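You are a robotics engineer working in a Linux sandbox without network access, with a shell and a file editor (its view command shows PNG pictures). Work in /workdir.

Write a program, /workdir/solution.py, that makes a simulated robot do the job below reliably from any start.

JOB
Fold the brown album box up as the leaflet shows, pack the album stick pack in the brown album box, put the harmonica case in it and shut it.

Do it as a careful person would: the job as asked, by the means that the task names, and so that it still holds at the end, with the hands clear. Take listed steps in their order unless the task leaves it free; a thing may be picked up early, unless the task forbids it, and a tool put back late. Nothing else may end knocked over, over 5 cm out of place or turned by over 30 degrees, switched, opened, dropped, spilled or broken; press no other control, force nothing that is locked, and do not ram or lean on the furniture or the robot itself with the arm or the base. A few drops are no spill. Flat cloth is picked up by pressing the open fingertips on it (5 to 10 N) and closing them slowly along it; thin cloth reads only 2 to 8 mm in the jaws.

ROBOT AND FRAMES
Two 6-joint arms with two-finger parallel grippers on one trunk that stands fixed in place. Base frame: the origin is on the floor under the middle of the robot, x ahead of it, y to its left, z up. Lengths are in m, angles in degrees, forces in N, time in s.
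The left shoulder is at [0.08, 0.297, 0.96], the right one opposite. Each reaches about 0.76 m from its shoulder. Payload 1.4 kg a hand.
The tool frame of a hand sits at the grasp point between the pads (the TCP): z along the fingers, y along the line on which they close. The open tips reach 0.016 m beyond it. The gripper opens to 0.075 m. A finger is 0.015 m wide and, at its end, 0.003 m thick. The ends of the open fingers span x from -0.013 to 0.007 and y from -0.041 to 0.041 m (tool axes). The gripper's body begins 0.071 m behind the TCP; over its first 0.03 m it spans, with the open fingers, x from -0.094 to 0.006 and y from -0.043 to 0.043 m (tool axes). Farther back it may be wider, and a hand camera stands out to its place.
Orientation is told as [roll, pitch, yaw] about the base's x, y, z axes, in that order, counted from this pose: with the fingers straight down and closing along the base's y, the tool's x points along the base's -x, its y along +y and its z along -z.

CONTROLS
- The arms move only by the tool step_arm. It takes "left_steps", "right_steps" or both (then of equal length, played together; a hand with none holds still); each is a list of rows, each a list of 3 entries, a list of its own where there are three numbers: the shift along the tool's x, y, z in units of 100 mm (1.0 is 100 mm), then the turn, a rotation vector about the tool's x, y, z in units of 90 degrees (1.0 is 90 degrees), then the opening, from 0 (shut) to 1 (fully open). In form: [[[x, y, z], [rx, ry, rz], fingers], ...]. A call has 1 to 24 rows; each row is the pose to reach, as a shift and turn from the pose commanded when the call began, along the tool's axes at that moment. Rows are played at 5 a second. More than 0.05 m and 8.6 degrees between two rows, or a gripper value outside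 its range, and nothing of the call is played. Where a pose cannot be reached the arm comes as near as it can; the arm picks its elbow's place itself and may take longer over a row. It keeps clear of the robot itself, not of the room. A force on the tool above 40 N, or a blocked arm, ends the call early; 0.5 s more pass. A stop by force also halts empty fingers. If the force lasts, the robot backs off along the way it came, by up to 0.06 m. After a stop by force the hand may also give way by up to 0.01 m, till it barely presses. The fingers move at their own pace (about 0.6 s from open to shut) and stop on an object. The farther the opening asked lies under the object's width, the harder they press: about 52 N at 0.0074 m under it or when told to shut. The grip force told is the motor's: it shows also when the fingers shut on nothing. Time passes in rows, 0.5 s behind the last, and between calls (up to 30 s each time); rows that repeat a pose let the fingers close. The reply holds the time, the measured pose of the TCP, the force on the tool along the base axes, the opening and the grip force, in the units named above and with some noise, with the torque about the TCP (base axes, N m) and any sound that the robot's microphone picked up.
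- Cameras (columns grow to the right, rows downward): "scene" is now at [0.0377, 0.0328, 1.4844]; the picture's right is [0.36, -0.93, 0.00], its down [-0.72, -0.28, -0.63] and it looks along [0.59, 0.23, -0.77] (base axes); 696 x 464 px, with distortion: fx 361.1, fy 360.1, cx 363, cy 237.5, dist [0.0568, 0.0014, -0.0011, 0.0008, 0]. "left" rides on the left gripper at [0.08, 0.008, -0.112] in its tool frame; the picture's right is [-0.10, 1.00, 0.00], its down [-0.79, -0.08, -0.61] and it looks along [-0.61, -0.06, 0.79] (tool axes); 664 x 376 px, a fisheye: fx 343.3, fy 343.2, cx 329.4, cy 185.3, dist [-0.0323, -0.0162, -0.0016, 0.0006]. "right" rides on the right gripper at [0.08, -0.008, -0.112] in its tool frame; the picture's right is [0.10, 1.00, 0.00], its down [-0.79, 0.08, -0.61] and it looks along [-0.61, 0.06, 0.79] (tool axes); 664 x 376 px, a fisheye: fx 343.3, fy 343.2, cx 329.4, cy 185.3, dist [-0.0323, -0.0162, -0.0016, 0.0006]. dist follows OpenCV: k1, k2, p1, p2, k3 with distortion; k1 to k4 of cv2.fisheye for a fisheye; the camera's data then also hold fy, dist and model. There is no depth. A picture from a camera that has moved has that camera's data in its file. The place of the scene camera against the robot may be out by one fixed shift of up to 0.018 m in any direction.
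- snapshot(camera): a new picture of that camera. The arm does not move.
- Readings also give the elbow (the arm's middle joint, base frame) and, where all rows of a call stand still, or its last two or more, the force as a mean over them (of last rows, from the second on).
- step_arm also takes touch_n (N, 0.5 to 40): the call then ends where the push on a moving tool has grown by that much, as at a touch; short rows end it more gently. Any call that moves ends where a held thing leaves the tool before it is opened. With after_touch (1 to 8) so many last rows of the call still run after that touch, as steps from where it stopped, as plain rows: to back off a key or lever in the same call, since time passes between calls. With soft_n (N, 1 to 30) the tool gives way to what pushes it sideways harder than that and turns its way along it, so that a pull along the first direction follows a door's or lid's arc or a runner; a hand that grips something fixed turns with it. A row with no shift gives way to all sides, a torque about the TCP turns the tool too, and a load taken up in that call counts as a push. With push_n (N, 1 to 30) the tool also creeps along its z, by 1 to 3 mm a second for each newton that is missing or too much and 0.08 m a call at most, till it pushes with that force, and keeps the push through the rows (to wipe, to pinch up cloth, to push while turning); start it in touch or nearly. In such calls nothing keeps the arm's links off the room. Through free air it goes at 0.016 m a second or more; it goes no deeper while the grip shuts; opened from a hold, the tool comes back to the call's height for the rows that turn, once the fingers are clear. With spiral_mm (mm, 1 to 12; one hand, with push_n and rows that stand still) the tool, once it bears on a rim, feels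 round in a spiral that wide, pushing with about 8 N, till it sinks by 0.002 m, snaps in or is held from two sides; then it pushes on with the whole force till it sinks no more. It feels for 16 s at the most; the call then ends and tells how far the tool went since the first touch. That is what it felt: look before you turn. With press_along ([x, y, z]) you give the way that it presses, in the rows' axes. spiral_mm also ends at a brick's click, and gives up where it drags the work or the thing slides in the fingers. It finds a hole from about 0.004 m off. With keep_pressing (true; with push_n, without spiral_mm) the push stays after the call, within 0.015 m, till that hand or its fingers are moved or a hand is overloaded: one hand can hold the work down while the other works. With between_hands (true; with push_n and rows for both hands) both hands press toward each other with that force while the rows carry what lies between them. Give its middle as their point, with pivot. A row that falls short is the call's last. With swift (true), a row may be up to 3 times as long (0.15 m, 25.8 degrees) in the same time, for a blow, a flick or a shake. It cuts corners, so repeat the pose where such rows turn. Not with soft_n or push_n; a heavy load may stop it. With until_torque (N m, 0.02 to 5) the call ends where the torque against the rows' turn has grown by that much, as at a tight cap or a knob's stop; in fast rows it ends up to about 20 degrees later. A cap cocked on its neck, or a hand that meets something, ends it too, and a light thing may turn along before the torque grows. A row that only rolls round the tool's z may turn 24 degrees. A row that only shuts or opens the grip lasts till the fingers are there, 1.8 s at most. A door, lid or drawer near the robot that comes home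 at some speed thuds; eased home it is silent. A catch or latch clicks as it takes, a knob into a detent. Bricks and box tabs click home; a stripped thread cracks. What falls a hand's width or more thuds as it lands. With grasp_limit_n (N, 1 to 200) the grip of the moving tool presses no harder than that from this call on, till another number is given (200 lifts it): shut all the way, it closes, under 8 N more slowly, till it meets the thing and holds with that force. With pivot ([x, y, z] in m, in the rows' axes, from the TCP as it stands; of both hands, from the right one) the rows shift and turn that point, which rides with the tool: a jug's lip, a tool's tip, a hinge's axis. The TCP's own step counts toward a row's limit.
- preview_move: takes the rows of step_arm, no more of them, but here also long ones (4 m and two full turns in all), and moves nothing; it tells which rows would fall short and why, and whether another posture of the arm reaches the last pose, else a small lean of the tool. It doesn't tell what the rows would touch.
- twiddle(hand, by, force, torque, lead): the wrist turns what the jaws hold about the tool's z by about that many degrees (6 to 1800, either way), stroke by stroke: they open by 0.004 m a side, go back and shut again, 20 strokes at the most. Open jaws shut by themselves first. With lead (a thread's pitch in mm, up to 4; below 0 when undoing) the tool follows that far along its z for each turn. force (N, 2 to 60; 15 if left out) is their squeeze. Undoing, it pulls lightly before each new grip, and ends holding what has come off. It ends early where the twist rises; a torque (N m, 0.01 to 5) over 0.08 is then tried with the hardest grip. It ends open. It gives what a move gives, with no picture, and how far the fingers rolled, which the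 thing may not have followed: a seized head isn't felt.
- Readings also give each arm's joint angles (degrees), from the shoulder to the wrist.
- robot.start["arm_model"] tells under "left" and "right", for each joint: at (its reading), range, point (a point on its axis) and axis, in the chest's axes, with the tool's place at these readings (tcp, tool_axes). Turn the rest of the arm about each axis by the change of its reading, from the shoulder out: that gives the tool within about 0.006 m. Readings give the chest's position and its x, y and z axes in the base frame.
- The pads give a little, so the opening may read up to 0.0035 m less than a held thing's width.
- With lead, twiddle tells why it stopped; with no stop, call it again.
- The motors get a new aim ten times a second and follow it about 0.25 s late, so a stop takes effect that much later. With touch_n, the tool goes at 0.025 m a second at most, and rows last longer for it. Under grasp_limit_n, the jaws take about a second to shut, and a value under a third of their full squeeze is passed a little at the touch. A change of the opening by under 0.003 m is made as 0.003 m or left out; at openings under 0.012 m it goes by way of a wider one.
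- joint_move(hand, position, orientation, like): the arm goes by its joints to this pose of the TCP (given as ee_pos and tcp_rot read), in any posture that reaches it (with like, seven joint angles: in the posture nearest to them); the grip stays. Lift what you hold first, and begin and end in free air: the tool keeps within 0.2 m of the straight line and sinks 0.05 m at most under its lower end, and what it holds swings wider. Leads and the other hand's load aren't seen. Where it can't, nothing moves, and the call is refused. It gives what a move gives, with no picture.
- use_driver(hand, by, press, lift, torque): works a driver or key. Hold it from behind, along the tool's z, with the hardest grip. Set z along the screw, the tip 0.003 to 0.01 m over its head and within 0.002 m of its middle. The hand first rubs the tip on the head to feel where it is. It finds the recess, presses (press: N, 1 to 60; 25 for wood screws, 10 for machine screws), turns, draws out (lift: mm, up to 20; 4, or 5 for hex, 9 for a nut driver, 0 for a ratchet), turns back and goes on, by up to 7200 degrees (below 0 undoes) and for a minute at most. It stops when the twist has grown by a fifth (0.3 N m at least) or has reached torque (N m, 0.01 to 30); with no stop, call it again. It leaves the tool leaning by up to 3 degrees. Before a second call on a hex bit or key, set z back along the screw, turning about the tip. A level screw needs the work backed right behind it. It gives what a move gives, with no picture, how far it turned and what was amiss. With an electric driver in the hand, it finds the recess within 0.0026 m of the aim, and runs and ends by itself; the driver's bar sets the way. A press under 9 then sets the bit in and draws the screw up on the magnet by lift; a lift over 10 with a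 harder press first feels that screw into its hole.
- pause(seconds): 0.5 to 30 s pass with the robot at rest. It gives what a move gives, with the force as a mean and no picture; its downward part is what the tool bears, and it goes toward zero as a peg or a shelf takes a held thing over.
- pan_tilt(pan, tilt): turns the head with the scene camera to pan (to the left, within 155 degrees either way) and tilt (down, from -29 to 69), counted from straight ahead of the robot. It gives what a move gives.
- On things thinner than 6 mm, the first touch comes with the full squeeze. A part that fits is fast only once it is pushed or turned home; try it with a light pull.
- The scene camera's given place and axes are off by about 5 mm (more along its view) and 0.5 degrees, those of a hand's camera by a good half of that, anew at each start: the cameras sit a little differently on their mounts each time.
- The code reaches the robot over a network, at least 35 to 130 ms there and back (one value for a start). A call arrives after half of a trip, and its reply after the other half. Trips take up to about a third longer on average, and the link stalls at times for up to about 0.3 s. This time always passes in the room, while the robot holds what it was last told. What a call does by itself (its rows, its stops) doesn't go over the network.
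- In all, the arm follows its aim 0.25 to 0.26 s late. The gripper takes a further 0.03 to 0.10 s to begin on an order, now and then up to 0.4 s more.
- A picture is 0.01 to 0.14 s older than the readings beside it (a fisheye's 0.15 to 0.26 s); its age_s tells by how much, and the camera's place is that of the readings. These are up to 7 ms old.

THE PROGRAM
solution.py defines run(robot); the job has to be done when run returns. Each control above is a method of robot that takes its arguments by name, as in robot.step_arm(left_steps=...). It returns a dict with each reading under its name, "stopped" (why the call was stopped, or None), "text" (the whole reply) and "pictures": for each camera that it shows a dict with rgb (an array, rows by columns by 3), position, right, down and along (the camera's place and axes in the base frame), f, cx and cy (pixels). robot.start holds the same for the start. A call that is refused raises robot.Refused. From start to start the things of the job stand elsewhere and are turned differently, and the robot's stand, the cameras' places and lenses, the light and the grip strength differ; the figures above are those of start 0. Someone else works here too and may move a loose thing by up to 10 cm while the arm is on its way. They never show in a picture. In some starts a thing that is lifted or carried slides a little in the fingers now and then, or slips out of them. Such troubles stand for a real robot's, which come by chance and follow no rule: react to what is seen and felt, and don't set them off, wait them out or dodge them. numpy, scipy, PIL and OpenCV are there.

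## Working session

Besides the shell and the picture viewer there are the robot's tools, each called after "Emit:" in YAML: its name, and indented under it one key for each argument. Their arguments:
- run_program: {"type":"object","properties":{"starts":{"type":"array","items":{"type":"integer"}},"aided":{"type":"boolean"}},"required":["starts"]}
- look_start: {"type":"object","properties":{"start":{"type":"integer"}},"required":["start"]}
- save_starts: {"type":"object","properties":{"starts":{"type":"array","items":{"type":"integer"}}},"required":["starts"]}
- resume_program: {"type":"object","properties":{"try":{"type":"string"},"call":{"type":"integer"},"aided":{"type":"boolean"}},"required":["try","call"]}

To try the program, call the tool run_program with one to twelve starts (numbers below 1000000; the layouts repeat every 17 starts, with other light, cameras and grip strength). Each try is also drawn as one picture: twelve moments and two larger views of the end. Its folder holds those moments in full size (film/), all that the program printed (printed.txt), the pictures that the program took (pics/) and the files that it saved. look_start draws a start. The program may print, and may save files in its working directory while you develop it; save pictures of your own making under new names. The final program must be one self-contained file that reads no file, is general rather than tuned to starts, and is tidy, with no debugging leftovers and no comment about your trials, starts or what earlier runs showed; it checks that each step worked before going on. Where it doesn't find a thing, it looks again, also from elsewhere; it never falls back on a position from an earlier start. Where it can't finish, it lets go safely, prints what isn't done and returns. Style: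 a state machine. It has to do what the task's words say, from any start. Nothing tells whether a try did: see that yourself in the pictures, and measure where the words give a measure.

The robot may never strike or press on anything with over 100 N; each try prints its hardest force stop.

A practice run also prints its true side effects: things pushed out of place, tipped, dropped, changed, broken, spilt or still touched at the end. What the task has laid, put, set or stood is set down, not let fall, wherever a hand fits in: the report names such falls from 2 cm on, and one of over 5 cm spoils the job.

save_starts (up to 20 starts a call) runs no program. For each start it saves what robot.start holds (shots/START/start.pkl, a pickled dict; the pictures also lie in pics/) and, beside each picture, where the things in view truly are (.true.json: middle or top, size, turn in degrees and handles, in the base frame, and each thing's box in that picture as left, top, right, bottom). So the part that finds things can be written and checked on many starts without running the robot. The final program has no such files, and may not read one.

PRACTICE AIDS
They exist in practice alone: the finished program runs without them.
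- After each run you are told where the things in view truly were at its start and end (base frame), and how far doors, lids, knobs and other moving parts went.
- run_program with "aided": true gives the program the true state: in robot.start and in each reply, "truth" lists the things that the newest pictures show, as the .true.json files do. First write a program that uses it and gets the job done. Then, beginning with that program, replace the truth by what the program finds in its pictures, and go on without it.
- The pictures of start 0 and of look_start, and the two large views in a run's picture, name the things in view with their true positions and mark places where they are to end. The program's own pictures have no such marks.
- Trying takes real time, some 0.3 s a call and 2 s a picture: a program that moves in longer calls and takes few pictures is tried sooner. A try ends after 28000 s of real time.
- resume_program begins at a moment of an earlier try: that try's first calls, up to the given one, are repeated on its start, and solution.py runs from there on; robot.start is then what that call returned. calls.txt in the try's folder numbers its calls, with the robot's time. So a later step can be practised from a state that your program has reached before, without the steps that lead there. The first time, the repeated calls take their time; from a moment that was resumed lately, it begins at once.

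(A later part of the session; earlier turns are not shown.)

```bash
cd /workdir/dev; cat src/70_job.py
```

```text
# ---------------------------------------------------------------- the job

EARS = ("front ear L", "front ear R", "back ear L", "back ear R")


class Job(Bench):
    """The states of the job. Each does one piece of work, looks at what came of it and names the next state."""

    # What is left to do in each state, and how often it may be entered.
    STATES = {
        "survey": ("find the blank and the items", 4),
        "calibrate": ("measure the hands against the blank", 1),
        "sides": ("fold the sides up", 18),
        "ears": ("turn the ears in", 14),
        "front": ("roll the front wall over the ears", 4),
        "click": ("press the front wall's tabs home", 5),
        "pack": ("pack the items", 12),
        "fetch": ("draw an item nearer", 8),
        "wings": ("fold the lid's wings and flap", 18),
        "lid": ("shut the lid", 4),
    }

    def __init__(self, robot):
        super().__init__(robot)
        self.goals = {}         # how far each crease is to be overbent next time
        self.ironed = dict.fromkeys(CREASES, 0)
        self.steps = {}
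        flips, leans = (1, -1), (0, 10, -10, 20, -20)
        for crease in ("side L", "side R"):
            self.steps[crease] = Role(ROOT, Folder, [crease], (0, 25, -25), flips, leans)
        for crease in EARS:
            self.steps[crease] = Role(ROOT, EarTurner, [crease], flips, (0, 15, 30))
        self.steps["front"] = Duet(Role(["left"], Pitcher, *Pitcher.WAYS), Role(["right"], Roller, *Roller.WAYS))
        self.steps["click"] = Role(ROOT, Clicker, *Clicker.WAYS)
        for crease, along in (("wing R", -15), ("wing L", 15), ("flap", 0)):
            self.steps[crease] = Role(ROOT, Folder, [crease], [along], flips, leans)
        self.steps["lid"] = Duet(Role(["left"], Closer, *Closer.WAYS), Role(["right"], Tucker, *Tucker.WAYS))

    def ahead(self, step):
        """This step and the next few that are still to be done."""
        later = list(self.steps)[list(self.steps).index(step) + 1:]
        return [self.steps[name] for name in [step] + [n for n in later if n not in CREASES or self.angle(n) < 75][:6]]

    # -- finding things

    def survey(self, attempt):
        for arm in self.arms.values():
            self.park(arm)
        self.rig.call("pan_tilt", pan=(20, 5, 35, 15)[attempt], tilt=(52, 48, 55, 42)[attempt])
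        self.rig.call("pause", seconds=0.5)
        view, belief = self.rig.view("scene"), self.belief
        chart = Chart(WORKSPACE, 0.75, 0.005)
        blank = Chart((0, 0), 0.37, 0.005).fill(CARD.slabs(CARD.frames((0, 0, 0), {})), 0.02)
        footing, _ = chart.search(chart.warp(belief.camera(view)[0], view.card), blank, 180)
        belief.reset(belief.part["box"], [*footing.place[:2] * 1000, footing.turn], (30, 30, 5))
        x, cov, share = belief.fit_card(view, belief.x, (5, 3, 3))
        if share < 0.55:
            return "survey"
        belief.x, belief.cov = x, cov
        self.overview = view
        return "calibrate" if self.map_table() else "survey"

    def map_table(self):
        """Reads the table, the leaflet and the items from the head's picture."""
        camera, items = self.belief.camera(self.overview)[0], packing_list()
        table, leaflet = find_table_and_leaflet(self.overview, camera, self.belief.frames())
        if table is None or not all(item.find(self.overview, camera, table) for item in items):
            return False
        self.site, self.loose = Site(table, leaflet), items
        return True

    def calibrate(self, attempt):
        for hand in ("right", "left"):
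            arm, seen = self.call_on(hand), 0
            for place, lean, roll, bank in (((-10, 30, 150), 10, 0, 0), ((-30, -20, 110), 20, 70, 10),
                                            ((-20, 60, 120), 0, -70, -10), ((-10, -40, 90), 30, -20, 0)):
                at = on_card(self.belief.frames(), *place)
                away = (at - ROOT[hand]) * (1, 1, 0)
                at += unit(away) * (np.clip(np.linalg.norm(away), 0.3, 0.47) - np.linalg.norm(away))
                pose = Pose(at, rot(unit(away) * bank) @ facing(bearing(away), lean, roll), FULL_OPEN)
                if self.site.room(hand, [pose])[0] > 5:
                    self.travel(arm, pose)
                    view = self.rig.view(hand)
                    if not seen:
                        self.belief.fit_fingers(view)
                    seen += locate(self.belief, view, span=0.06, turn=8)
            if not seen:
                raise Trouble(f"the {hand} hand's camera does not find the blank")
        self.belief.reset(self.belief.part["jitter"], 0, Belief.JITTER)
        self.map_table()
        self.planner, self.overview = Planner(self.site, self.belief.box), None
        return "sides"

    def sight(self, item, arm, pose):
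        """Measures an item with a hand's camera; tells whether it lay where it was thought to."""
        before = item.footing
        self.travel(arm, pose)
        for name in (arm.hand, "scene"):
            view = self.rig.view(name)
            if item.find(view, self.belief.camera(view)[0], self.site.table):
                item.footing = Footing(item.footing.place, before.turn + wrap(item.footing.turn - before.turn, 180))
                return name != "scene" and np.linalg.norm(item.footing.place - before.place) < 0.02 \
                    and abs(item.footing.turn - before.turn) < 12
            self.park(arm)
        for pan, tilt in ((-10, 45), (40, 55), (10, 62)):
            self.rig.call("pan_tilt", pan=pan, tilt=tilt)
            self.rig.call("pause", seconds=0.5)
            view = self.rig.view("scene")
            if item.find(view, self.belief.camera(view)[0], self.site.table):
                return False
        raise Trouble(f"the {item.name} is not to be seen")

    # -- folding

    def fold(self, crease, overbend):
        """Gives a short panel the one stroke that suits how far up it stands."""
        (arm, way), = self.make_room(self.ahead(crease))
        stroke, angle = self.get_ready(arm, Folder, way), self.angle(crease)
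        under = [stroke.toe((stroke.length + 8, up), stroke.scooping_tilt(angle), 50) for up in (0, 50)]
        if angle >= 42:
            goal = stroke.iron(arm, angle, self.goals.get(crease, overbend))
            self.touched(**{crease: (angle - 8, 75, 110)})
        elif stroke.edge_height(angle) > 12 and self.site.room(arm.hand, under)[0] > 2:
            stroke.scoop(arm, angle)
            self.touched(**{crease: (0, 54, 75)})
        else:
            stroke.lift(arm, angle)
            self.touched(**{crease: (0, angle + 12, 55)})
        self.get_ready(arm, Folder, way)
        if angle >= 42:
            self.goals[crease] = min(goal + np.clip(1.6 * (88 - self.angle(crease)), 4, 12), 172)
        self.ironed[crease] += angle >= 65

    def stands(self, crease, least):
        """Whether a panel is far enough up; a little less will do for each time that it has been gone over."""
        return self.angle(crease) >= least - 3 * self.ironed[crease]

    def sides(self, attempt):
        low = [side for side in ("side L", "side R") if not self.stands(side, 84)]
        if not low:
            return "ears"
        self.fold(max(low, key=lambda side: (self.angle(side) > 8, self.steps[side].best(self.site, [self.belief.box])[0])),
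                  145)
        return "sides"

    def ears(self, attempt):
        for crease in EARS:
            least, overbend = (79, 148) if crease.startswith("front") else (83, 158)
            if self.angle(crease) < least and self.goals.get(crease, 0) < 180:
                if crease.startswith("back") and self.angle("front") < 45 and self.route_for(self.ahead(crease))[1] < 6:
                    continue        # there is room for this ear only once the front is folded
                (arm, way), = self.make_room(self.ahead(crease))
                self.look(arm, EarTurner(self.belief.frames(), *way).vantage(self.angle(crease)))
                goal = min(self.goals.get(crease, overbend), 166)
                EarTurner(self.belief.frames(), *way).swing(arm, self.angle(crease), goal)
                self.touched(**{crease: (0, 85, 110)})
                self.look(arm, EarTurner(self.belief.frames(), *way).vantage(85))
                self.goals[crease] = self.goals.get(crease, overbend) + 9 * (self.angle(crease) > 65)
                return "ears"
        return "front" if self.angle("front") < 45 else "pack"

    def front(self, attempt):
        (holder, grip), (arm, way) = self.make_room(self.ahead("front"))
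        self.park(holder)
        roller = self.get_ready(arm, Roller, way)
        self.travel(arm, roller.pose((170, 170), 0, -30, 0))
        hold, roller = self.get_ready(holder, Pitcher, grip), Roller(self.belief.frames(), *way)
        hold.take(holder)
        roller.raise_wall(arm, holder, hold)
        roller.roll(arm)
        roller.lock(arm)
        self.travel(arm, roller.pose((120, 150), 0, -30, WIDE))
        hold.origin = holder.here().at - (hold.pose(0).at - hold.origin)
        hold.leave(holder)
        for crease, angle in (("top", 78), ("inner", 102), ("side L", 89), ("side R", 90), *((e, 90) for e in EARS[:2])):
            self.belief.reset(self.belief.slot(crease), angle, 2)
        self.touched(front=(40, 90, 92), back=(0, 8, 20))
        self.park(holder)
        self.get_ready(arm, Roller, way)
        if self.angle("front") < 82:
            raise Trouble("the front wall has sprung back")
        return "click"

    def click(self, attempt):
        if self.rig.clicks >= 2:
            self.belief.reset([self.belief.slot("top"), self.belief.slot("inner")], (86, 94), 1)
            return "ears"
        (arm, way), = self.make_room(self.ahead("click"))
        self.get_ready(arm, Clicker, way).press(arm)
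        self.touched()
        self.get_ready(arm, Clicker, way)
        return "click"

    # -- packing

    def grasps(self, item, hand, lean):
        """The room that a hand with this lean has at an item, and the footing from which it has the most."""
        packer, rated = Packer(self.belief.frames(), item, 0, lean), []
        for turn in (0, 180):
            footing = Footing(item.footing.place, item.footing.turn + turn)
            low = packer.pose(footing, 0, 16)
            rated.append((min(self.site.room(hand, [low, packer.pose(footing, 60, 16)])[0],
                              self.leeway(low.tcp, low.R, low.width, item) + 4), footing))
        return max(rated, key=lambda r: r[0])

    def pack(self, attempt):
        if not self.loose:
            return "wings"
        item = self.loose[0]
        role = Role(ROOT, Packer, [item], *Packer.WAYS)
        role.strokes = {cast: packer for cast, packer in role.strokes.items()
                        if self.grasps(item, cast[0][0], packer.lean)[0] > 6}
        if not role.strokes or self.planner.chart(role).max() < 6:
            return "fetch"
        (arm, way), = self.make_room([role] + self.ahead("wing R"))
        packer = self.get_ready(arm, Packer, way)
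        item.footing = self.grasps(item, arm.hand, packer.lean)[1]
        if not self.sight(item, arm, packer.pose(item.footing, 60, WIDE)):
            return "pack"
        self.watcher = None
        if packer.take(arm) and packer.carry(arm, self.obstacles(item)):
            item.footing = packer.berth
        packer.release(arm)
        self.sight(item, arm, packer.pose(item.footing, 90, WIDE))
        corners = abs((item.corners() - on_card(self.belief.frames(), 0, 0, 0)) @ self.belief.frames()[0][0]) * 1000
        if (corners.max(0)[:2] < (86, 68)).all():
            self.loose.remove(item)
        self.touched()
        return "pack"

    def fetch(self, attempt):
        item = self.loose[0]
        rated = []
        for hand, (lean, roll) in product(ROOT, Puller.WAYS):
            puller, start = Puller(hand, item, lean, roll), item.footing.place
            low = puller.pose(start, press=4)
            room = min(self.site.room(hand, [low, puller.pose(start, 35)])[0], self.leeway(low.tcp, low.R, 0, item))
            if room > 2:
                goal, worth = self.clear_spot(puller)
                rated.append((worth + 6 * min(room, 10) - lean / 4, puller, goal))
        if not rated:
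            raise Trouble(f"the {item.name} is out of reach")
        _, puller, goal = max(rated, key=lambda r: r[0])
        arm, start = self.call_on(puller.hand), item.footing.place
        outlook = ROOT[arm.hand] + unit((start - ROOT[arm.hand]) * (1, 1, 0)) * min(
            np.linalg.norm((start - ROOT[arm.hand])[:2]) - 0.04, 0.56)
        pose = Pose((*outlook[:2], TABLE + 0.11), facing(bearing(start - ROOT[arm.hand]), 25), FULL_OPEN)
        if self.sight(item, arm, pose):
            self.travel(arm, puller.pose(item.footing.place, 35))
            puller.draw(arm, goal)
            item.footing = Footing(goal, item.footing.turn)
            self.sight(item, arm, Pose(goal + EZ * 0.11, facing(bearing(goal - ROOT[arm.hand]), 10), FULL_OPEN))
        return "pack"

    def clear_spot(self, puller):
        """The best place to which an item can be drawn, and its worth."""
        item, root, things = puller.item, ROOT[puller.hand], self.obstacles(puller.item)[:, :2]
        start, rim = item.footing.place, item.top()[::2] - item.footing.place
        goals = start + [(*polar(r, a), 0) for r in np.arange(0.04, 0.3, 0.025) for a in range(0, 360, 15)]
        reach, apart = np.linalg.norm((goals - root)[:, :2], axis=1), cKDTree(things)
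        clear = apart.query((np.linspace(start, goals, 9)[:, :, None] + rim)[..., :2])[0].min(-1)
        clear = np.minimum(clear, self.site.clearance(np.linspace(start, goals, 9)) - 0.06)
        worth = 1000 * (np.minimum(clear[-1], 0.045) * 3 + np.minimum(self.site.inside_edge(goals), 0.1) * 2
                        - np.maximum(abs(reach - 0.41) - 0.05, 0) - np.linalg.norm(goals - start, axis=1) / 10)
        worth -= 1000 * ((clear.min(0) < np.minimum(clear[0] - 0.003, 0.015)) | (self.site.inside_edge(goals) < 0.05))
        for i in np.argsort(-worth)[:40]:
            if self.site.room(puller.hand, [puller.pose(goals[i], up) for up in (0, 50)])[0] > 4:
                return goals[i], worth[i]
        return start, -1000

    # -- shutting

    def wings(self, attempt):
        for crease, least in (("wing R", 42), ("wing L", 42), ("flap", 38), ("wing L", 88), ("wing R", 88)):
            if not self.stands(crease, least):
                self.fold(crease, 164)
                return "wings"
        return "lid"

    def lid(self, attempt):
        (closer, reach), (arm, way) = self.make_room(self.ahead("lid"))
        self.park(closer)
        self.look(arm, Tucker(self.belief.frames(), *way).pose((10, 120), 0, 0, WIDE))
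        self.travel(arm, Tucker(self.belief.frames(), *way).aside())
        self.look(closer, Closer(self.belief.frames(), *reach).pose((200, 120), 0, -15, WIDE))
        lid, tucker = Closer(self.belief.frames(), *reach), Tucker(self.belief.frames(), *way)
        self.travel(closer, lid.outline[0])
        arm.glide(tucker.hold(40), tucker.hold(10))
        arm.glide(tucker.hold(press=12), speed=0.02)
        lid.sweep(closer)
        arm.glide(tucker.pose((15, 66), 0, -40, 0), tucker.aside())
        for total in (143, 150, lid.AJAR, lid.AJAR):
            self.rig.follow({closer: lid.on_lid(total)})
        tucker.tuck(arm, closer, lid, lid.AJAR)
        closer.glide(lid.on_lid(174, press=3), lid.on_lid(180, press=5), speed=0.04)
        closer.glide(lid.tip((-48, 58), -33, 72), lid.tip((-48, 130), -33, 72), speed=0.04)
        self.belief.reset([self.belief.slot(c) for c in ("back", "wing L", "wing R")], (90, 90, 90), 2)
        self.touched(lid=(0, 89, 92), flap=(20, 88, 100))
        self.park(closer)
        self.look(arm, Tucker(self.belief.frames(), *way).pose((10, 140), 0, 0, WIDE))
        self.park(arm)
        if self.angle("back") + self.angle("lid") < 174 or self.angle("flap") < 75:
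            raise Trouble("the lid is not shut")
        return "done"

    def let_go(self):
        """Opens both hands where they are, and takes them up and away."""
        for arm in self.arms.values():
            here, arm.lead = arm.here(), np.zeros(3)
            loose = here.but(width=min(here.width + 0.02, FULL_OPEN))
            arm.glide(loose, dwell=3, grasp_limit_n=200)
            arm.glide(loose.but(at=here.at + EZ * max(0, TABLE + 0.1 - here.at[2])))
        for arm in self.arms.values():
            self.park(arm)

    def work(self, state="survey"):
        entered = dict.fromkeys(self.STATES, 0)
        try:
            while state != "done":
                if entered[state] == self.STATES[state][1]:
                    raise Trouble("it did not come right in several tries")
                entered[state] += 1
                state = getattr(self, state)(entered[state] - 1)
            print("The box is folded, packed and shut.")
        except (Trouble, self.rig.robot.Refused) as trouble:
            left = [task for task, _ in list(self.STATES.values())[list(self.STATES).index(state):]]
            print(f"Stopped, as {trouble}. Not done: {'; '.join(left)}.")
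            self.let_go()


def run(robot):
    Job(robot).work()
```

```bash
cd /workdir/dev; cat src/40_arm.py src/50_strokes.py; cat x1.py; cat dbg.py
```

```text
# ---------------------------------------------------------------- moving the arms

class Pose:
    """A point of the tool at a place, with the tool's axes, its opening and the push that it is to give."""

    def __init__(self, at, R, width, point=TIP, push=(0, 0, 0), twist=(0, 0, 0), aim=None):
        self.at, self.R, self.width, self.point = np.asarray(at, float), R, width, np.asarray(point, float)
        self.push, self.twist = np.asarray(push, float), np.asarray(twist, float)
        self.aim = width if aim is None else aim        # the opening that is asked for

    @property
    def tcp(self):
        return self.at - self.R @ self.point

    def but(self, **changes):
        fields = dict(vars(self), aim=None) if "width" in changes else vars(self)
        return Pose(**{**fields, **changes})

    def towards(self, other, k):
        mixed = {name: value + (getattr(other, name) - value) * k for name, value in vars(self).items()}
        return Pose(**{**mixed, "R": self.R @ rot(rotvec(self.R.T @ other.R) * k)})


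def row_count(a, b):
    """The number of rows that the step from one command to another takes."""
    return int(max(np.linalg.norm(b[0] - a[0]) / 0.047, np.linalg.norm(rotvec(a[1].T @ b[1])) / 8.3)) + 1


def joint_rows(hand, a, b):
    """The number of rows for an even move between two sets of joint angles."""
    poses = [forward(hand, q) for q in np.linspace(a, b, 7)]
    return int(6 * max(max(np.linalg.norm(v[0] - u[0]) / 0.043, np.linalg.norm(rotvec(u[1].T @ v[1])) / 7.8)
                       for u, v in zip(poses, poses[1:]))) + 1


def between(a, b, count):
    turn = rotvec(a[1].T @ b[1])
    return [(a[0] + (b[0] - a[0]) * k, a[1] @ rot(turn * k), b[2]) for k in np.arange(1, count + 1) / count]


class Arm:
    """Turns true poses into commands that allow for the soft joints and their friction."""

    def __init__(self, hand, rig):
        self.hand, self.rig = hand, rig
        self.stiction = np.array([0.15, 0.3, 0.35, 0.45, 0.45, 0.3])
        self.command = self.read()
        self.opening = min(FULL_OPEN, self.width)
        self.drift, self.load = np.zeros(6), np.zeros(6)      # which way each joint last moved, and its load
        self.goal, self.lead = None, np.zeros(3)              # the last pose asked for, and how far beyond it aims
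        self.doubt = 0.0                                      # how unsure the command is, since a call was cut short

    def read(self):
        return np.array(self.rig.reply[self.hand + "_ee_pos"]), from_rpy(self.rig.reply[self.hand + "_tcp_rot"])

    @property
    def q(self):
        return inverse(self.hand, *self.read())[0]

    @property
    def width(self):
        return self.rig.reply[self.hand + "_gripper_width"]

    def friction(self, q, load=0):
        return self.stiction + 0.07 * abs(gravity_torque(self.hand, q) + load) / STIFFNESS

    def strain(self):
        return inverse(self.hand, *self.command)[0] - self.q

    def state(self):
        q = self.q
        lag = np.clip((self.strain() + self.load / STIFFNESS) / self.friction(q, self.load), -1, 1)
        return q, lag, self.load, self.width

    def tool(self):
        return self.rig.belief.true_tool(self.hand, *self.state()[:3])

    def here(self, point=TIP):
        p, R = self.tool()
        return Pose(p + R @ point, R, self.width, point, aim=self.opening)

    def felt(self, point=TIP):
        """The push that the tool gives at this point, from how far the joints trail their commands."""
        q = self.q
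        p, R, points, axes = forward(self.hand, q)
        friction = self.friction(q, self.load)
        lever = np.cross(axes, p + R @ point - points) / (STIFFNESS * friction)[:, None]
        return np.linalg.lstsq(lever, self.strain() / friction - self.drift, rcond=None)[0]

    def motor_angles(self, pose):
        """The readings at which the tool truly has this pose, and the load on the joints there."""
        belief = self.rig.belief
        q = belief.link_angles(self.hand, pose.tcp, pose.R)[0]
        p, R, points, axes = forward(self.hand, q)
        load = -(np.cross(axes, p + R @ pose.point - points) @ pose.push + axes @ pose.twist)
        return q - belief.link_error(self.hand, q, 0, load), load

    def plan(self, way, speed, spin):
        """Commands, five a second, along straight lines from the last goal through the poses of `way`."""
        last = self.goal or self.here(way[0].point)
        before, rows = self.motor_angles(last)[0], []
        for goal in way:
            goal = goal.but(at=goal.at + self.lead)
            count = max(np.linalg.norm(goal.at - last.at) / speed, np.linalg.norm(rotvec(last.R.T @ goal.R)) / spin,
                        np.linalg.norm(goal.push - last.push) / 14, 0.01)
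            count = int(np.ceil(count * 5))
            for k in range(1, count + 1):
                pose = last.towards(goal, k / count)
                q, self.load = self.motor_angles(pose)
                self.drift = np.clip(self.drift + (q - before) / 0.1, -1, 1)
                give = self.drift * (self.friction(q, self.load) + Belief.PLAY) - self.load / STIFFNESS
                row = (*forward(self.hand, q + give)[:2], pose.aim)
                rows += between(rows[-1], row, row_count(rows[-1], row)) if rows else [row]
                before = q
            last = goal
        self.goal = last
        return rows

    def glide(self, *way, **options):
        return self.rig.move({self: way}, **options)

    def swing(self, path, width):
        """Moves the links through these angles, in free air, and learns how much the joints stick and trail."""
        rows, before = [], path[0]
        for goal in path[1:]:
            for q in np.linspace(before, goal, joint_rows(self.hand, before, goal) + 1)[1:]:
                self.drift = np.clip(self.drift + (q - before) / 0.1, -1, 1)
                motors = q - self.rig.belief.link_error(self.hand, q, 0, 0)
                row = (*forward(self.hand, motors + self.drift * (self.friction(q) + Belief.PLAY))[:2], width)
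                rows += between(rows[-1], row, row_count(rows[-1], row)) if rows else [row]
                before = q
        self.goal, self.lead, self.load = None, np.zeros(3), np.zeros(6)
        if not self.rig.play({self: rows + rows[-1:]}):
            return False
        excess, moved = self.strain() - self.drift * self.friction(self.q), abs(path[-1] - path[-2]) > 3
        self.stiction += 0.15 * (1 - self.doubt) * moved * np.clip(excess * self.drift, -0.3, 0.3)
        self.stiction = np.maximum(self.stiction, 0.05)
        self.command = forward(self.hand, inverse(self.hand, *self.command)[0] - self.doubt * excess)[:2]
        self.doubt /= 1 + self.doubt
        return True


class Rig:
    """The robot with its latest readings."""

    def __init__(self, robot):
        self.robot, self.reply, self.clicks = robot, robot.start, 0
        self.belief = Belief(robot.start)
        self.arms = {hand: Arm(hand, self) for hand in ROOT}

    def call(self, control, **arguments):
        self.reply = {**self.reply, **getattr(self.robot, control)(**arguments)}
        self.clicks += "".join(re.findall("heard:.*", self.reply["text"])).count("click")
        return self.reply

    def play(self, plans, **options):
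        """Sends planned commands; tells whether all of them were played."""
        length = max(len(rows) for rows in plans.values())
        plans = {arm: (rows + rows[-1:] * length)[:length] for arm, rows in plans.items()}
        for _ in range(length // 24 + 12):
            lead = max(row_count(arm.command, rows[0]) for arm, rows in plans.items())
            plans = {arm: between(arm.command, rows[0], lead) + rows[1:] for arm, rows in plans.items()}
            steps = {}
            for arm, rows in plans.items():
                p0, R0 = arm.command
                steps[arm.hand + "_steps"] = [[((p - p0) @ R0 * 10).tolist(), (rotvec(R0.T @ R) / 90).tolist(),
                                               float(np.clip(aim / FULL_OPEN, 0, 1))] for p, R, aim in rows[:24]]
            reply = self.call("step_arm", **steps, **options)
            stop = reply["stopped"] or ""
            cut_short = stop or "out of reach" in reply["text"]
            for arm, rows in plans.items():
                arm.command, arm.opening = (arm.read() if cut_short else rows[:24][-1][:2]), rows[:24][-1][2]
            if cut_short and "held thing" not in stop:
                for arm in plans:
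                    arm.goal, arm.load, arm.doubt = None, np.zeros(6), 1.0
                return False
            done = int(re.search(r"row (\d+)", stop).group(1)) - 1 if stop else 24
            plans = {arm: rows[done:] for arm, rows in plans.items() if rows[done:]}
            if not plans:
                return True
        return False

    def move(self, ways, speed=0.08, spin=35, dwell=0, **options):
        """Moves one or both hands through their poses."""
        plans = {arm: arm.plan(way, speed, spin) for arm, way in ways.items()}
        return self.play({arm: rows + rows[-1:] * dwell for arm, rows in plans.items()}, **options)

    def follow(self, goals, limit=0.025, **options):
        """Moves each hand to its pose, and aims the farther from then on, the more it trails."""
        self.move({arm: [goal] for arm, goal in goals.items()}, **{"speed": 0.05, **options})
        for arm, goal in goals.items():
            short = goal.at - arm.here(goal.point).at
            arm.lead = np.clip(arm.lead + 0.7 * unit(short) * max(np.linalg.norm(short) - 0.001, 0), -limit, limit)

    def view(self, name):
        picture = self.call("snapshot", camera=name)["pictures"][name]
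        view = View(name, picture, {hand: arm.state() for hand, arm in self.arms.items()})
        self.belief.admit(view)
        return view


# ---------------------------------------------------------------- strokes that fold the card

WIDE = FULL_OPEN * 1000
LENGTH = {"side": 49.2, "wing": 42.2, "flap": 43.3, "front": 48.9, "back": 48.9}


def on_card(frames, x, y, z):
    """The place of a point that is given in mm from the middle of the box's base."""
    return frames[1][0] + frames[0][0] @ (x, y, z) / 1000


class Straddle:
    """A hand set across a crease; places are (out, up) in mm from the middle of the crease."""

    def __init__(self, frames, crease, along, flip, lean):
        self.crease, self.along, self.flip = crease, along, flip
        self.length, self.cost = LENGTH[crease.split()[0]], abs(lean) / 3
        _, point, out, _ = PANELS[crease]
        self.out = frames[0][0] @ (*out, 0)
        self.axis = np.cross(self.out, EZ)
        self.origin = on_card(frames, *point, THICK / 2) + self.axis * along / 1000
        self.upright = rot(self.out * lean) @ np.array([-flip * self.axis, flip * self.out, -EZ]).T
        self.corner = -0.0055 * np.sign(self.upright[2, 0].round(2))

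    def pose(self, place, aside, tilt, gap, press=0, inward=0, twist=0, squeeze=0):
        """The point of the fingers' end that lies `aside` mm outward of their middle is at `place`."""
        return Pose(self.origin + (self.out * place[0] + EZ * place[1]) / 1000, rot(self.axis * tilt) @ self.upright,
                    gap / 1000, (self.corner, self.flip * aside / 1000, TIP_Z), -EZ * press - self.out * inward,
                    -self.axis * twist, max(gap - squeeze, 0) / 1000)

    def measure(self, arm, aside=0):
        """The place where such a point of the fingers' end is now."""
        at = arm.here(self.pose((0, 0), aside, 0, 0).point).at - self.origin
        return np.array([at @ self.out, at[2]]) * 1000


class Folder(Straddle):
    """Folds a short panel: the inner finger holds the card down and the outer one works the free edge."""

    PRESS = 17

    def __init__(self, frames, crease, along, flip, lean=0):
        super().__init__(frames, crease, along, flip, lean)
        self.low, self.top = (-4.5, 28) if crease.startswith("side") else (-20, 32)      # the range of the tilt
        R, offset = (part[NAMES.index(PANELS[crease][0])] for part in frames)
        self.afloat = offset + R @ frames[0][0].T @ (self.origin - frames[1][0])     # the crease, when not pressed
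        self.slope = np.arcsin((R @ frames[0][0].T @ self.out)[2]) / RAD
        self.cost += abs(along) / 8 if crease.startswith("side") else 0

    @property
    def outline(self):
        return [self.vantage(), self.toe((self.length, 55), self.low, 60),
                self.toe((self.length + 8, 0), self.low, 60, press=3), self.heel(24, -2.3, WIDE, press=self.PRESS),
                self.heel(24, self.top - 6, 70, press=self.PRESS), self.heel(38, self.top, 35, press=self.PRESS)]

    def vantage(self):
        return self.pose((-20, 72 + (self.afloat[2] - self.origin[2]) * 1000), 0, 0, WIDE)

    def edge(self, angle):
        """The lower corner of the panel's free edge."""
        return polar(self.length, angle) + polar(THICK / 2, angle - 90)

    def edge_height(self, angle):
        return (self.afloat[2] - TABLE) * 1000 + self.edge(angle + self.slope)[1]

    def heel(self, depth, tilt, gap, up=0, **loads):
        """The inner finger stands `depth` mm inside the crease."""
        return self.pose((-depth - 3, 1.5 + up), -gap / 2 - 3, tilt, gap, **loads)

    def toe(self, place, tilt, gap, **loads):
        """The outer fingertip is at `place`."""
        return self.pose(place, gap / 2, tilt, gap, **loads)

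    def lift(self, arm, angle):
        """Pinches the edge of a panel that lies low against the inner finger, and rocks the hand back on that."""
        reach = self.edge(angle)[0]
        arm.glide(self.toe((reach + 7, 45), -4.5, WIDE), self.toe((reach + 7, 5), -4.5, WIDE))
        arm.glide(self.toe((reach + 7, -1.5), -4.5, WIDE, press=2.5),
                  self.toe((reach - 2, -1.5), -4.5, WIDE, press=2, inward=1), speed=0.02)
        now = self.measure(arm, WIDE / 2)[0]
        self.origin = self.origin + self.out * min(0, now - reach) / 1000
        depth = WIDE - max(now, reach)
        x, z = self.edge(np.arange(angle, 80.0)) + [[depth + 3], [-1.5]]
        overlap = max(0.0, z[0] + 3)
        spans = np.sqrt(x * x + z * z - overlap ** 2)
        tilts = (np.arctan2(z, x) - np.arctan2(overlap, spans)) / RAD

        def pose(tilt, twist=0.0):
            late = np.clip((tilt - 10) / 18, 0, 1)
            return self.heel(depth, tilt, np.interp(tilt, tilts, spans), press=25 - 7 * late, inward=5 - 4 * late,
                             twist=twist, squeeze=np.interp(tilt, (-2.3, 8, 26), (11, 13, 14)))

        arm.glide(self.heel(depth, -3.5, WIDE, press=3, twist=0.12),
                  self.heel(depth, -2.6, WIDE, press=25, inward=5, twist=0.22))
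        arm.glide(pose(-2.6, 0.22), dwell=2, grasp_limit_n=21 if angle < 5 else 16)
        arm.glide(pose(1.5), spin=5)
        arm.glide(pose(6), pose(10), spin=15)
        arm.glide(*[pose(tilt) for tilt in np.linspace(10, self.top, 5)[1:]], spin=25)
< truncated lines 302-348 >
...a - tilt)
            way.append(self.heel(depth, tilt, span - 3, press=self.PRESS, squeeze=1))
        for k in range(0, len(way), 8):
            arm.glide(*way[k:k + 8])
        arm.rig.call("pause", seconds=6)
        arm.glide(*[self.heel(depth, tilt, gap, press=10) for gap in np.linspace(span - 3, WIDE, 5)[1:]],
                  self.heel(depth, 0, WIDE, press=2), self.heel(depth, 0, WIDE, 66), grasp_limit_n=200)
        return goal


class EarTurner:
    """Takes an ear from above and swings it about its upright crease."""

    def __init__(self, frames, crease, flip, first):
        parent, point, out, _ = PANELS[crease]
        R, offset = (part[NAMES.index(parent)] for part in frames)
        self.out = R @ (*out, 0)
        self.axis = np.cross(self.out, R[:, 2])
        self.up = self.axis * np.sign(self.axis[2])
        self.origin = offset + R @ (np.sign(point[0]) * 127, point[1], THICK / 2) / 1000
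        self.flip, self.first, self.cost = flip, first, first / 4

    @property
    def outline(self):
        return [self.vantage(0), self.pose(85, 30, 45), self.pose(0, 45, 0, self.first)] + [
            self.pose(a, 3) for a in np.linspace(self.first, 156, 5)]

    def vantage(self, angle):
        return self.pose(angle, WIDE, 55, max(angle, self.first))

    def pose(self, angle, gap, up=0, turn=None, squeeze=0, press=0):
        out = rot(self.axis * angle) @ self.out
        x = rot(self.axis * (angle if turn is None else turn)) @ self.out * self.flip
        return Pose(self.origin + (out * (40 + 5 * self.flip) + self.up * up) / 1000,
                    np.array([x, np.cross(-self.up, x), -self.up]).T, gap / 1000, push=-EZ * press,
                    aim=max(gap - squeeze, 0) / 1000)

    def swing(self, arm, angle, goal):
        first = max(angle, self.first)
        arm.glide(self.pose(angle, 40, 35, first), self.pose(angle, 40, 0, first), dwell=1)
        arm.glide(self.pose((angle + first) / 2, 20, 0, first), self.pose(first, 3, squeeze=3),
                  dwell=2, speed=0.03, grasp_limit_n=200)
        arm.glide(*[self.pose(a, 3, squeeze=3, press=3) for a in np.linspace(first, goal, int((goal - first) / 7.5) + 2)])
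        arm.rig.call("pause", seconds=6)
        rest = goal * 0.57
        arm.glide(*[self.pose(a, 3, squeeze=3, press=3) for a in np.linspace(goal, rest, 10)[1:]])
        arm.glide(self.pose(rest, 30), self.pose(rest, 30), self.pose(rest, 30, 45))


class WallHolder:
    """Holds a side wall from above, to slide the box or to pitch it about its back crease."""

    WAYS = ((28, -20), (1, -1), range(-20, 30, 5))

    def __init__(self, frames, side, y, flip, lean):
        R, offset = (part[NAMES.index(side)] for part in frames)
        self.R, self.origin = frames[0][0], frames[1][0]
        self.point = (offset + R @ (np.sign(PANELS[side][1][0]) * 0.125, y / 1000, 0.0015) - self.origin) @ self.R * 1000
        self.axes = rot(-EX * lean) @ np.array([-flip * EY, -flip * EX, -EZ]).T
        self.cost = abs(lean) / 5

    @property
    def outline(self):
        return [self.pose(0, WIDE, 55), self.pose(0)]

    def pose(self, pitch, gap=3, up=0, press=0):
        hinge, turn = np.array([0, HALF_Y, THICK / 2]), rot(-EX * pitch)
        at = hinge + turn @ (self.point + EZ * up - hinge)
        return Pose(self.origin + self.R @ at / 1000, self.R @ turn @ self.axes, gap / 1000, push=-EZ * press,
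                    aim=0 if gap <= 3 else None)

    def take(self, arm):
        arm.glide(self.pose(0, 32, 40), self.pose(0, 32), dwell=1)
        arm.glide(self.pose(0), dwell=4, grasp_limit_n=200)

    def leave(self, arm):
        arm.glide(self.pose(0, 28), dwell=2)
        arm.glide(self.pose(0, 28, 55))
def lock(self, arm):
    OPT['fine'] = ('top', 'inner'); OPT['stop'] = 'click'
    def pose(up, gap, **k): return self.pose((1.5, up), gap / 2, 0, gap, **k)
    arm.glide(pose(6, 21, inward=3, press=3), pose(6, 15, inward=3, press=3), dwell=1, speed=0.02)
    for limit, high in ((8, 22), (12, 22), (18, 25), (12, 32)):
        P('-- limit', limit, high)
        arm.glide(pose(high, 15, inward=1), speed=0.03)
        arm.glide(pose(high, 10, squeeze=10), dwell=4, grasp_limit_n=limit)
        for up in np.linspace(high, 6, 4)[1:]:
            arm.glide(pose(up, 10, squeeze=10, press=limit), speed=0.008)
        arm.glide(pose(6, 10, squeeze=10, press=2))
        arm.glide(pose(6, 15), dwell=3, grasp_limit_n=200); P('   g', arm.rig.reply['right_grip_force'], arm.width)
        if tangles(D['T'])['top'] > 75: break
    raise SystemExit
Roller.lock = lock

# ---- development helpers
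import json, pickle, os, time, sys, io, base64, zlib, traceback
np.set_printoptions(precision=1, suppress=True, linewidth=220)
LOG = open('log.txt', 'w') if os.path.exists('solution.py') and not os.path.exists('dev') else None
OPT = dict(stop=None, mirror=False, save=True)
CKS = {}
def P(*a): print(*a, file=LOG, flush=True)
TN = {'left side':'side L','right side':'side R','left front ear':'front ear L','right front ear':'front ear R','left back ear':'back ear L','right back ear':'back ear R','front wall':'front','wall top':'top','inner wall':'inner','back wall':'back','lid':'lid','lid flap':'flap','left lid wing':'wing L','right lid wing':'wing R'}
def things(tr):
    if not tr: return {}
    tr = tr['things'] if isinstance(tr, dict) else tr
    return {t['name'].replace('brown album box', '').strip() or 'box': t for t in tr}
def short(n): return ''.join(w[0] for w in n.split()) if ' ' in n else n
PIV = {'lid flap': (0, 283.7), 'wall top': (0, -130.6), 'front wall': (0, -81.7), 'back wall': (0, 81.7), 'lid': (0, 130.6), 'left side': (-96.6, 0), 'right side': (96.6, 0)}
def truepose(T):
    ks = [k for k in PIV if k in T and abs(T[k]['pivot'][2] - 0.7415) < 0.0016]
    A = np.array([(0, 0)] + [PIV[k] for k in ks]) @ [1, 1j]; Bq = np.array([T['box']['centre'][:2]] + [T[k]['pivot'][:2] for k in ks]) @ [1e3, 1e3j]
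    z = ((Bq - Bq.mean()) * np.conj(A - A.mean())).sum() + 6000 * np.exp(1j * T['box']['yaw'] * RAD); z /= abs(z); c = Bq.mean() - z * A.mean()
    return np.array([c.real, c.imag, np.angle(z) / RAD])
def tangles(T): return {TN[k]: t['now'] for k, t in T.items() if k in TN}
def bstate(b): return ' '.join('%s=%.0f' % (short(k), a) for k, a in b.angles().items() if abs(a) > 0.7) + ' box%s' % b.box
def overlay(b, view, sc=1, x=None):
    im = cv2.resize(view.picture['rgb'][:, :, ::-1], None, fx=sc, fy=sc, interpolation=cv2.INTER_CUBIC); cam = b.camera(view, x)[0]
    m = cv2.resize(view.blind.astype(np.uint8), None, fx=sc, fy=sc); cv2.drawContours(im, cv2.findContours(m, cv2.RETR_LIST, cv2.CHAIN_APPROX_NONE)[0], -1, (255, 0, 0), 1)
    for f, col in ((CARD.contours, (0, 0, 255)), (CARD.rims, (0, 255, 0))):
        for p in f(b.frames(x), cam)[1]: cv2.circle(im, tuple(np.round(((p+.5)*sc-.5)*16).astype(int)), 10, col, -1, cv2.LINE_AA, 4)
    return im if view.name == 'scene' else cv2.rotate(im, cv2.ROTATE_180)
D = dict(n=0, T={}, shown={}, bad=0, rig=None, box=None, share=0)
def caller():
    f = sys._getframe(2); names = []; me = arm = None
    while f:
        n = f.f_code.co_name
        if n not in ('call', 'play', 'move', 'glide', 'follow', '_counted', 'view', '<listcomp>', 'work', 'run', 'wrapped') and not (n == 'swing' and isinstance(f.f_locals.get('self'), Arm)):
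            if not names: me, arm = f.f_locals.get('self'), f.f_locals.get('arm')
            names.append(n)
        f = f.f_back
    return names[0] if names else '', me, arm
_call = Rig.call
def _counted(self, control, **k):
    D['rig'] = self; D['n'] += 1; r = _call(self, control, **k); T = things(r.get('truth')); D['T'].update(T); D['fresh'] = T
    D['pending'] = (D['n'], control, caller(), [h for h in ROOT if h + '_steps' in k], r)
    if control != 'step_arm': flush(self)
    return r
def flush(self):
    if not D.get('pending'): return
    n, control, (name, me, arm), hands, r = D.pop('pending'); s = ''; T = D['fresh']
    for h in hands:
        a = self.arms[h]; w = a.width; s += ' ' + h[0].upper()
        if isinstance(me, Straddle) and (a is arm): s += ' B(%.0f,%.0f) A(%.0f,%.0f) th%.0f' % (*me.measure(a, -w * 500), *me.measure(a, w * 500), rotvec(a.tool()[1] @ me.upright.T) @ me.axis)
        elif name not in ('travel',): F = self.belief.frames(); s += ' (%.0f,%.0f,%.0f)' % tuple((a.here().at - F[1][0]) @ F[0][0] * 1e3)
        s += ' w%.0f' % (w * 1e3) + (' g%.0f' % r[h + '_grip_force'] if r[h + '_grip_force'] > 2 else '')
    for k, v in sorted(tangles(T).items()):
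        if k in OPT.get('fine', ()): s += ' %s=%.1f' % (short(k), v)
        elif abs(v - D['shown'].get(k, 0)) > 1.9: s += ' %s=%.0f' % (short(k), v); D['shown'][k] = v
    if 'box' in T:
        c = np.array([*np.array(T['box']['centre']) * 1e3, T['box']['yaw'], T['box']['tilt']])
        if D['box'] is None or abs(c - D['box']).max() > 1.9: s += ' box(%.0f,%.0f,%.0f' % (c[0], c[1], c[3]) + (',t%.0f)' % c[4] if c[4] > 1 else ')'); D['box'] = c
    if r['stopped']: s += ' STOP ' + ('left-tool' if 'held thing' in r['stopped'] else r['stopped'][:80])
    for l in r['text'].split('\n'):
        if 'out of reach' in l or 'heard' in l: s += ' !' + l.replace('out of reach, approached as far as the arm can', 'OOR')[:110]; D['bad'] += 'reach' in l
    if s or control not in ('snapshot', 'pause'): P('%d %s%s' % (n, name if control == 'step_arm' else control, s))
    if D['bad'] > 12: raise SystemExit
Rig.call = _counted
_play = Rig.play
def _flushed(self, plans, **o):
    try: return _play(self, plans, **o)
    finally: flush(self)
_counted0 = _counted
def _counted(self, control, **k):
    if D.get('pending'): flush(self)
    return _counted0(self, control, **k)
_flushed.__code__ = _flushed.__code__.replace(co_name='play'); Rig.play = _flushed; Rig.call = _counted
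_fit = Belief.fit_card
def _fit_card(self, *a):
    r = _fit(self, *a); D['share'] = r[2]; return r
Belief.fit_card = _fit_card
def dump_view(view, name, **k):
    if OPT['save']: pickle.dump(dict(name=view.name, pic={**view.picture, 'rgb': cv2.imencode('.png', view.picture['rgb'])[1]}, arms=view.arms, T=dict(D['T']), fresh=list(D['fresh']), **k), open('%s%04d.pkl' % (name, D['n']), 'wb'))
_locate = locate
def locate(belief, view, unsure=None, span=0.03, turn=4):
    dump_view(view, 'v', x=belief.x.copy(), cov=belief.cov.copy(), mount=belief.mount, unsure=dict(unsure or {}), span=span, turn=turn); t0 = time.process_time()
    ok = _locate(belief, view, unsure, span, turn); T = D['T']; s = ''; A = belief.angles()
    if 'box' in T: s = 'dbox%s' % (belief.box - truepose(T)); s += ''.join(' %s=%.0f/%.0f' % (short(k), A[k], v) for k, v in tangles(T).items() if abs(A[k] - v) > 2 or k in (unsure or {}))
    else: s = bstate(belief)
    P('%d LOOK %s %s %.2f %s' % (D['n'], view.name[0], 'ok' if ok else 'FAIL', D['share'], s))
    if OPT['mirror'] and 'box' in T:
        for k, v in tangles(T).items():
            if abs(A[k] - v) > 2.5 or not ok: belief.reset(belief.slot(k), v, 1)
        if ok and abs(belief.box - truepose(T) - D.setdefault('off', belief.box - truepose(T))).max() < 9: D['off'] = belief.box - truepose(T)
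        elif 'off' in D: belief.reset(belief.part['box'], truepose(T) + D['off'], (1.5, 1.5, .5)); P('  box mirrored'); return True
    return ok
_find = Item.find
def _item_find(self, view, camera, table):
    ok = _find(self, view, camera, table); t = D['T'].get(self.name); b = D['rig'].belief
    if view.name != 'scene': dump_view(view, 'i', x=b.x.copy(), cov=b.cov.copy(), mount=b.mount, item=self.name, table=(table.place, table.turn))
    P('%d ITEM %s %s %s' % (D['n'], self.name[:5], view.name[0], 'no' if not ok else '%s %.0f' % (self.footing.place[:2] * 1e3, self.footing.turn)), 'true %s %.0f' % (np.array(t['centre']) * 1e3, t['yaw']) if t else '')
    return ok
Item.find = _item_find
_room = Bench.make_room
def _make_room(self, steps):
    t0 = time.process_time(); r = _room(self, steps); P('ROOM', [(a.hand[0], *[getattr(x, 'name', x) for x in w]) for a, w in r], "'%.0f')" % steps[0].best(self.site, [self.belief.box])[0], self.belief.box); return r
Bench.make_room = _make_room
_place = Planner.route
def _placed(self, *a):
    t0 = time.process_time(); r = _place(self, *a); P('PLACE', a[1], '->', r[0][-1], len(r[0]), '%.0f' % r[1], 'cpu %.0f' % (time.process_time() - t0)); return r
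Planner.route = _placed
class Saver(pickle.Pickler):
    def persistent_id(self, o):
        if isinstance(o, type) and globals().get(o.__name__) is o: return o.__name__
        if o is D['rig'].robot: return 'ROBOT'
        if o is D['rig'].reply: return 'REPLY'
        if isinstance(o, np.ndarray) and o.size > 2000 and len(o) != len(D['rig'].belief.x): return 'NONE'
def checkpoint(job, state):
    if getattr(job, 'overview', None) is not None: return
    f = io.BytesIO(); Saver(f).dump((job, state, {k: D[k] for k in ('n', 'shown', 'box', 'T')}, D.get('off'))); open('ck%04d.bin' % D['n'], 'wb').write(pickle.dumps((job.rig.reply['time'], job.rig.reply['left_ee_pos'], zlib.compress(f.getvalue()))))
def wrap_state(name):
    method = getattr(Job, name)
    def wrapped(self, attempt):
        if name == OPT['stop']: P('STOPPED before', name); raise SystemExit
        if self.planner: checkpoint(self, name)
        P('== %s %d call %d t=%.0f %s' % (name, attempt, D['n'], self.rig.reply['time'], ' '.join('%s=%.0f' % (short(k), v) for k, v in sorted(tangles(D['T']).items()) if abs(v) > 1.5) if not attempt else ''))
        try: return method(self, attempt)
        except Trouble as t: P('TROUBLE', t); raise
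    setattr(Job, name, wrapped)
for _n in Job.STATES: wrap_state(_n)
def run(robot):
    key = sorted(CKS, key=lambda k: abs(k[0] - robot.start['time']) + 300 * abs(k[1] - robot.start['left_ee_pos'][0])) if robot.start['time'] > 1 else []
    if key: P('resumed', key[0], robot.start['time'], robot.start['left_ee_pos'][0])
    try:
        if not key: job = Job(robot); D['rig'] = job.rig; D['T'].update(things(robot.start.get('truth'))); job.work()
        else:
            class Loader(pickle.Unpickler):
                def persistent_load(self, k): return robot if k == 'ROBOT' else robot.start if k == 'REPLY' else None if k == 'NONE' else globals()[k]
            old, state, d, off = Loader(io.BytesIO(zlib.decompress(base64.b64decode(CKS[key[0]])))).load(); D.update(d, rig=old.rig)
            if off is not None: D['off'] = off
            job = Job.__new__(Job); _init = Bench.__init__; Bench.__init__ = lambda *a: None; job.__init__(robot); Bench.__init__ = _init
            vars(job).update({k: v for k, v in vars(old).items() if k != 'steps'}); job.planner = Planner(job.site, job.belief.box); [vars(a).setdefault('doubt', 1.0) for a in job.arms.values()]; job.work(state)
        P('END t=%.0f' % job.rig.reply['time'], ' '.join('%s=%.0f' % (short(k), v) for k, v in sorted(tangles(D['T']).items())))
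    except SystemExit: P('EXIT')
    except Exception: P(traceback.format_exc()[-900:]); print('exception')
```

```bash
cd /workdir/dev; R=058 FROM='roll R' W=130 N=70 ./last | tail -52; ls ../runs | tail -8; grep -n "inner\|tab" src/20_card.py | head
```

```text
297 roll R B(-43,70) A(23,50) th-17 w68 top=52
298 roll R B(-42,71) A(15,34) th-32 w68 inner=10
299 roll R B(-40,65) A(-0,40) th-31 w47 top=58
300 roll R B(-45,51) A(-1,35) th-20 w47 top=78
301 roll R B(-51,39) A(-5,29) th-13 w47 sL=90 top=94
302 roll R B(-44,34) A(-4,28) th-8 w40 feR=90 inner=15 top=98
303 roll R B(-37,30) A(-3,29) th-3 w34 feL=91 inner=30 STOP left-tool
304 roll R B(-37,31) A(-3,30) th-3 w34 STOP left-tool
305 roll R B(-37,23) A(-6,22) th-2 w31 g4 inner=39
306 roll R B(-33,7) A(-5,7) th1 w28 g3 inner=57
307 roll R B(-30,1) A(-3,1) th-1 w27 front=89 inner=69 top=90 box(405,172,22) STOP left-tool
308 roll R B(-32,-1) A(-5,-1) th-1 w27
309 lock R B(-29,2) A(-2,1) th-2 w26 inner=78.8 top=81.8 STOP left-tool
310 lock R B(-19,1) A(-4,0) th-1 w15 inner=108.4 top=69.7 box(406,176,23) STOP left-tool
311 lock R B(-23,1) A(-8,0) th-2 w15 inner=108.2 top=69.8
-- limit 8 22
312 lock R B(-19,20) A(-4,19) th-1 w15 inner=108.1 top=69.9
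313 lock R B(-14,21) A(-4,21) th-1 w10 g10 inner=108.8 top=69.6
314 lock R B(-15,19) A(-5,19) th-1 w10 g10 inner=108.8 top=69.6
315 lock R B(-15,19) A(-5,19) th-1 w10 g10 inner=108.8 top=69.6
316 lock R B(-15,19) A(-5,18) th-1 w10 g11 inner=108.8 top=69.6
317 lock R B(-14,19) A(-5,19) th-1 w10 g10 inner=108.8 top=69.6
318 lock R B(-15,4) A(-1,4) th0 w14 inner=108.8 top=69.6
   g 0.0 0.0145
-- limit 12 22
319 lock R B(-20,19) A(-5,18) th-0 w14 inner=108.7 top=69.6
320 lock R B(-14,19) A(-4,19) th-1 w10 g12 inner=108.9 top=69.5
321 lock R B(-16,18) A(-6,17) th-1 w10 g12 inner=108.9 top=69.5
322 lock R B(-16,17) A(-6,17) th-1 w10 g12 inner=109.0 top=69.5
323 lock R B(-16,16) A(-6,16) th-1 w10 g12 inner=109.0 top=69.5
324 lock R B(-14,18) A(-4,18) th-1 w10 g12 inner=109.1 top=69.5
325 lock R B(-15,8) A(-0,8) th-0 w14 inner=109.0 top=69.5
   g 0.0 0.0145
-- limit 18 25
326 lock R B(-20,21) A(-6,20) th-1 w14 inner=108.9 top=69.6
327 lock R B(-13,20) A(-4,20) th-0 w9 g32 inner=110.5 top=69.5
328 lock R B(-15,16) A(-6,16) th-1 w9 g33 inner=110.5 top=69.6
329 lock R B(-15,16) A(-7,16) th-1 w9 g33 inner=110.4 top=69.6
330 lock R B(-16,16) A(-7,16) th-1 w9 g33 inner=110.4 top=69.7
331 lock R B(-12,19) A(-4,19) th-1 w9 g33 inner=110.3 top=69.7
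332 lock R B(-17,16) A(-2,16) th-1 w15 inner=96.3 top=74.4 box(408,175,23)
   g 1.0 0.0149
-- limit 12 32
333 lock R B(-19,22) A(-4,22) th-0 w15 inner=95.8 top=74.4
334 lock R B(-14,23) A(-1,22) th-0 w13 g8 inner=99.0 top=72.9 box(407,172,23)
335 lock R B(-15,16) A(-3,16) th-1 w12 g8 inner=102.7 top=71.1 box(407,173,23)
336 lock R B(-15,16) A(-3,16) th-1 w12 g8 inner=102.9 top=71.0
337 lock R B(-15,15) A(-3,14) th-1 w12 g8 inner=103.1 top=70.9
338 lock R B(-15,17) A(-2,16) th-1 w12 g8 inner=103.3 top=70.8
339 lock R B(-17,12) A(-2,12) th-0 w15 inner=97.2 top=73.8
   g 1.3 0.0153
EXIT
054_start10
055_start0
055_start10
055_start15
055_start6
056_start10
057_start0
058_start0
19:        "inner": ("top", (0, -137.1), (0, -1), band(93.9, -137.1, 91.5, -186.1)),
25:        "tab": ("inner", (0, -186.1), (0, -1), [(37, -186.1), (72, -186.1), (72, -189), (37, -189)]),
42:CREASES = [name for name in NAMES[1:] if not name.startswith("tab")]
```

```bash
cd /workdir/runs; ls 033_* 045_*| head -30; grep -n "click" 033_*/log.txt | head -3; n=$(grep -n "click" 033_*/log.txt | head -1 | cut -d: -f1); sed -n "$((n-16)),$((n+4))p" 033_*/log.txt | cut -c1-200
```

```text
033_start13:
calls.txt
film
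film.png
log.txt
pics
printed.txt
solution.py
state_front.pkl

045_start13:
calls.txt
film
film.png
log.txt
printed.txt
solution.py
13:  TEXT 301 heard: click, clicksed: invalid option -- '3'
Usage: sed [OPTION]... {script-only-if-no-other-script} [input-file]...

  -n, --quiet, --silent
                 suppress automatic printing of pattern space
      --debug
                 annotate program execution
  -e script, --expression=script
                 add the script to the commands to be executed
  -f script-file, --file=script-file
                 add the contents of script-file to the commands to be executed
  --follow-symlinks
                 follow symlinks when processing in place
  -i[SUFFIX], --in-place[=SUFFIX]
                 edit files in place (makes backup if SUFFIX supplied)
  -l N, --line-length=N
                 specify the desired line-wrap length for the 'l' command
  --posix
                 disable all GNU extensions.
  -E, -r, --regexp-extended
                 use extended regular expressions in the script
                 (for portability use POSIX -E).
  -s, --separate
                 consider files as separate rather than as a single,
                 continuous long stream.
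      --sandbox
                 operate in sandbox mode (disable e/r/w commands).
  -u, --unbuffered
                 load minimal amounts of data from the input files and flush
                 the output buffers more often
  -z, --null-data
                 separate lines by NUL characters
      --help     display this help and exit
      --version  output version information and exit

If no -e, --expression, -f, or --file option is given, then the first
non-option argument is taken as the sed script to interpret.  All
remaining arguments are names of input files; if no input files are
specified, then the standard input is read.

GNU sed home page: <https://www.gnu.org/software/sed/>.
General help using GNU software: <https://www.gnu.org/gethelp/>.
```

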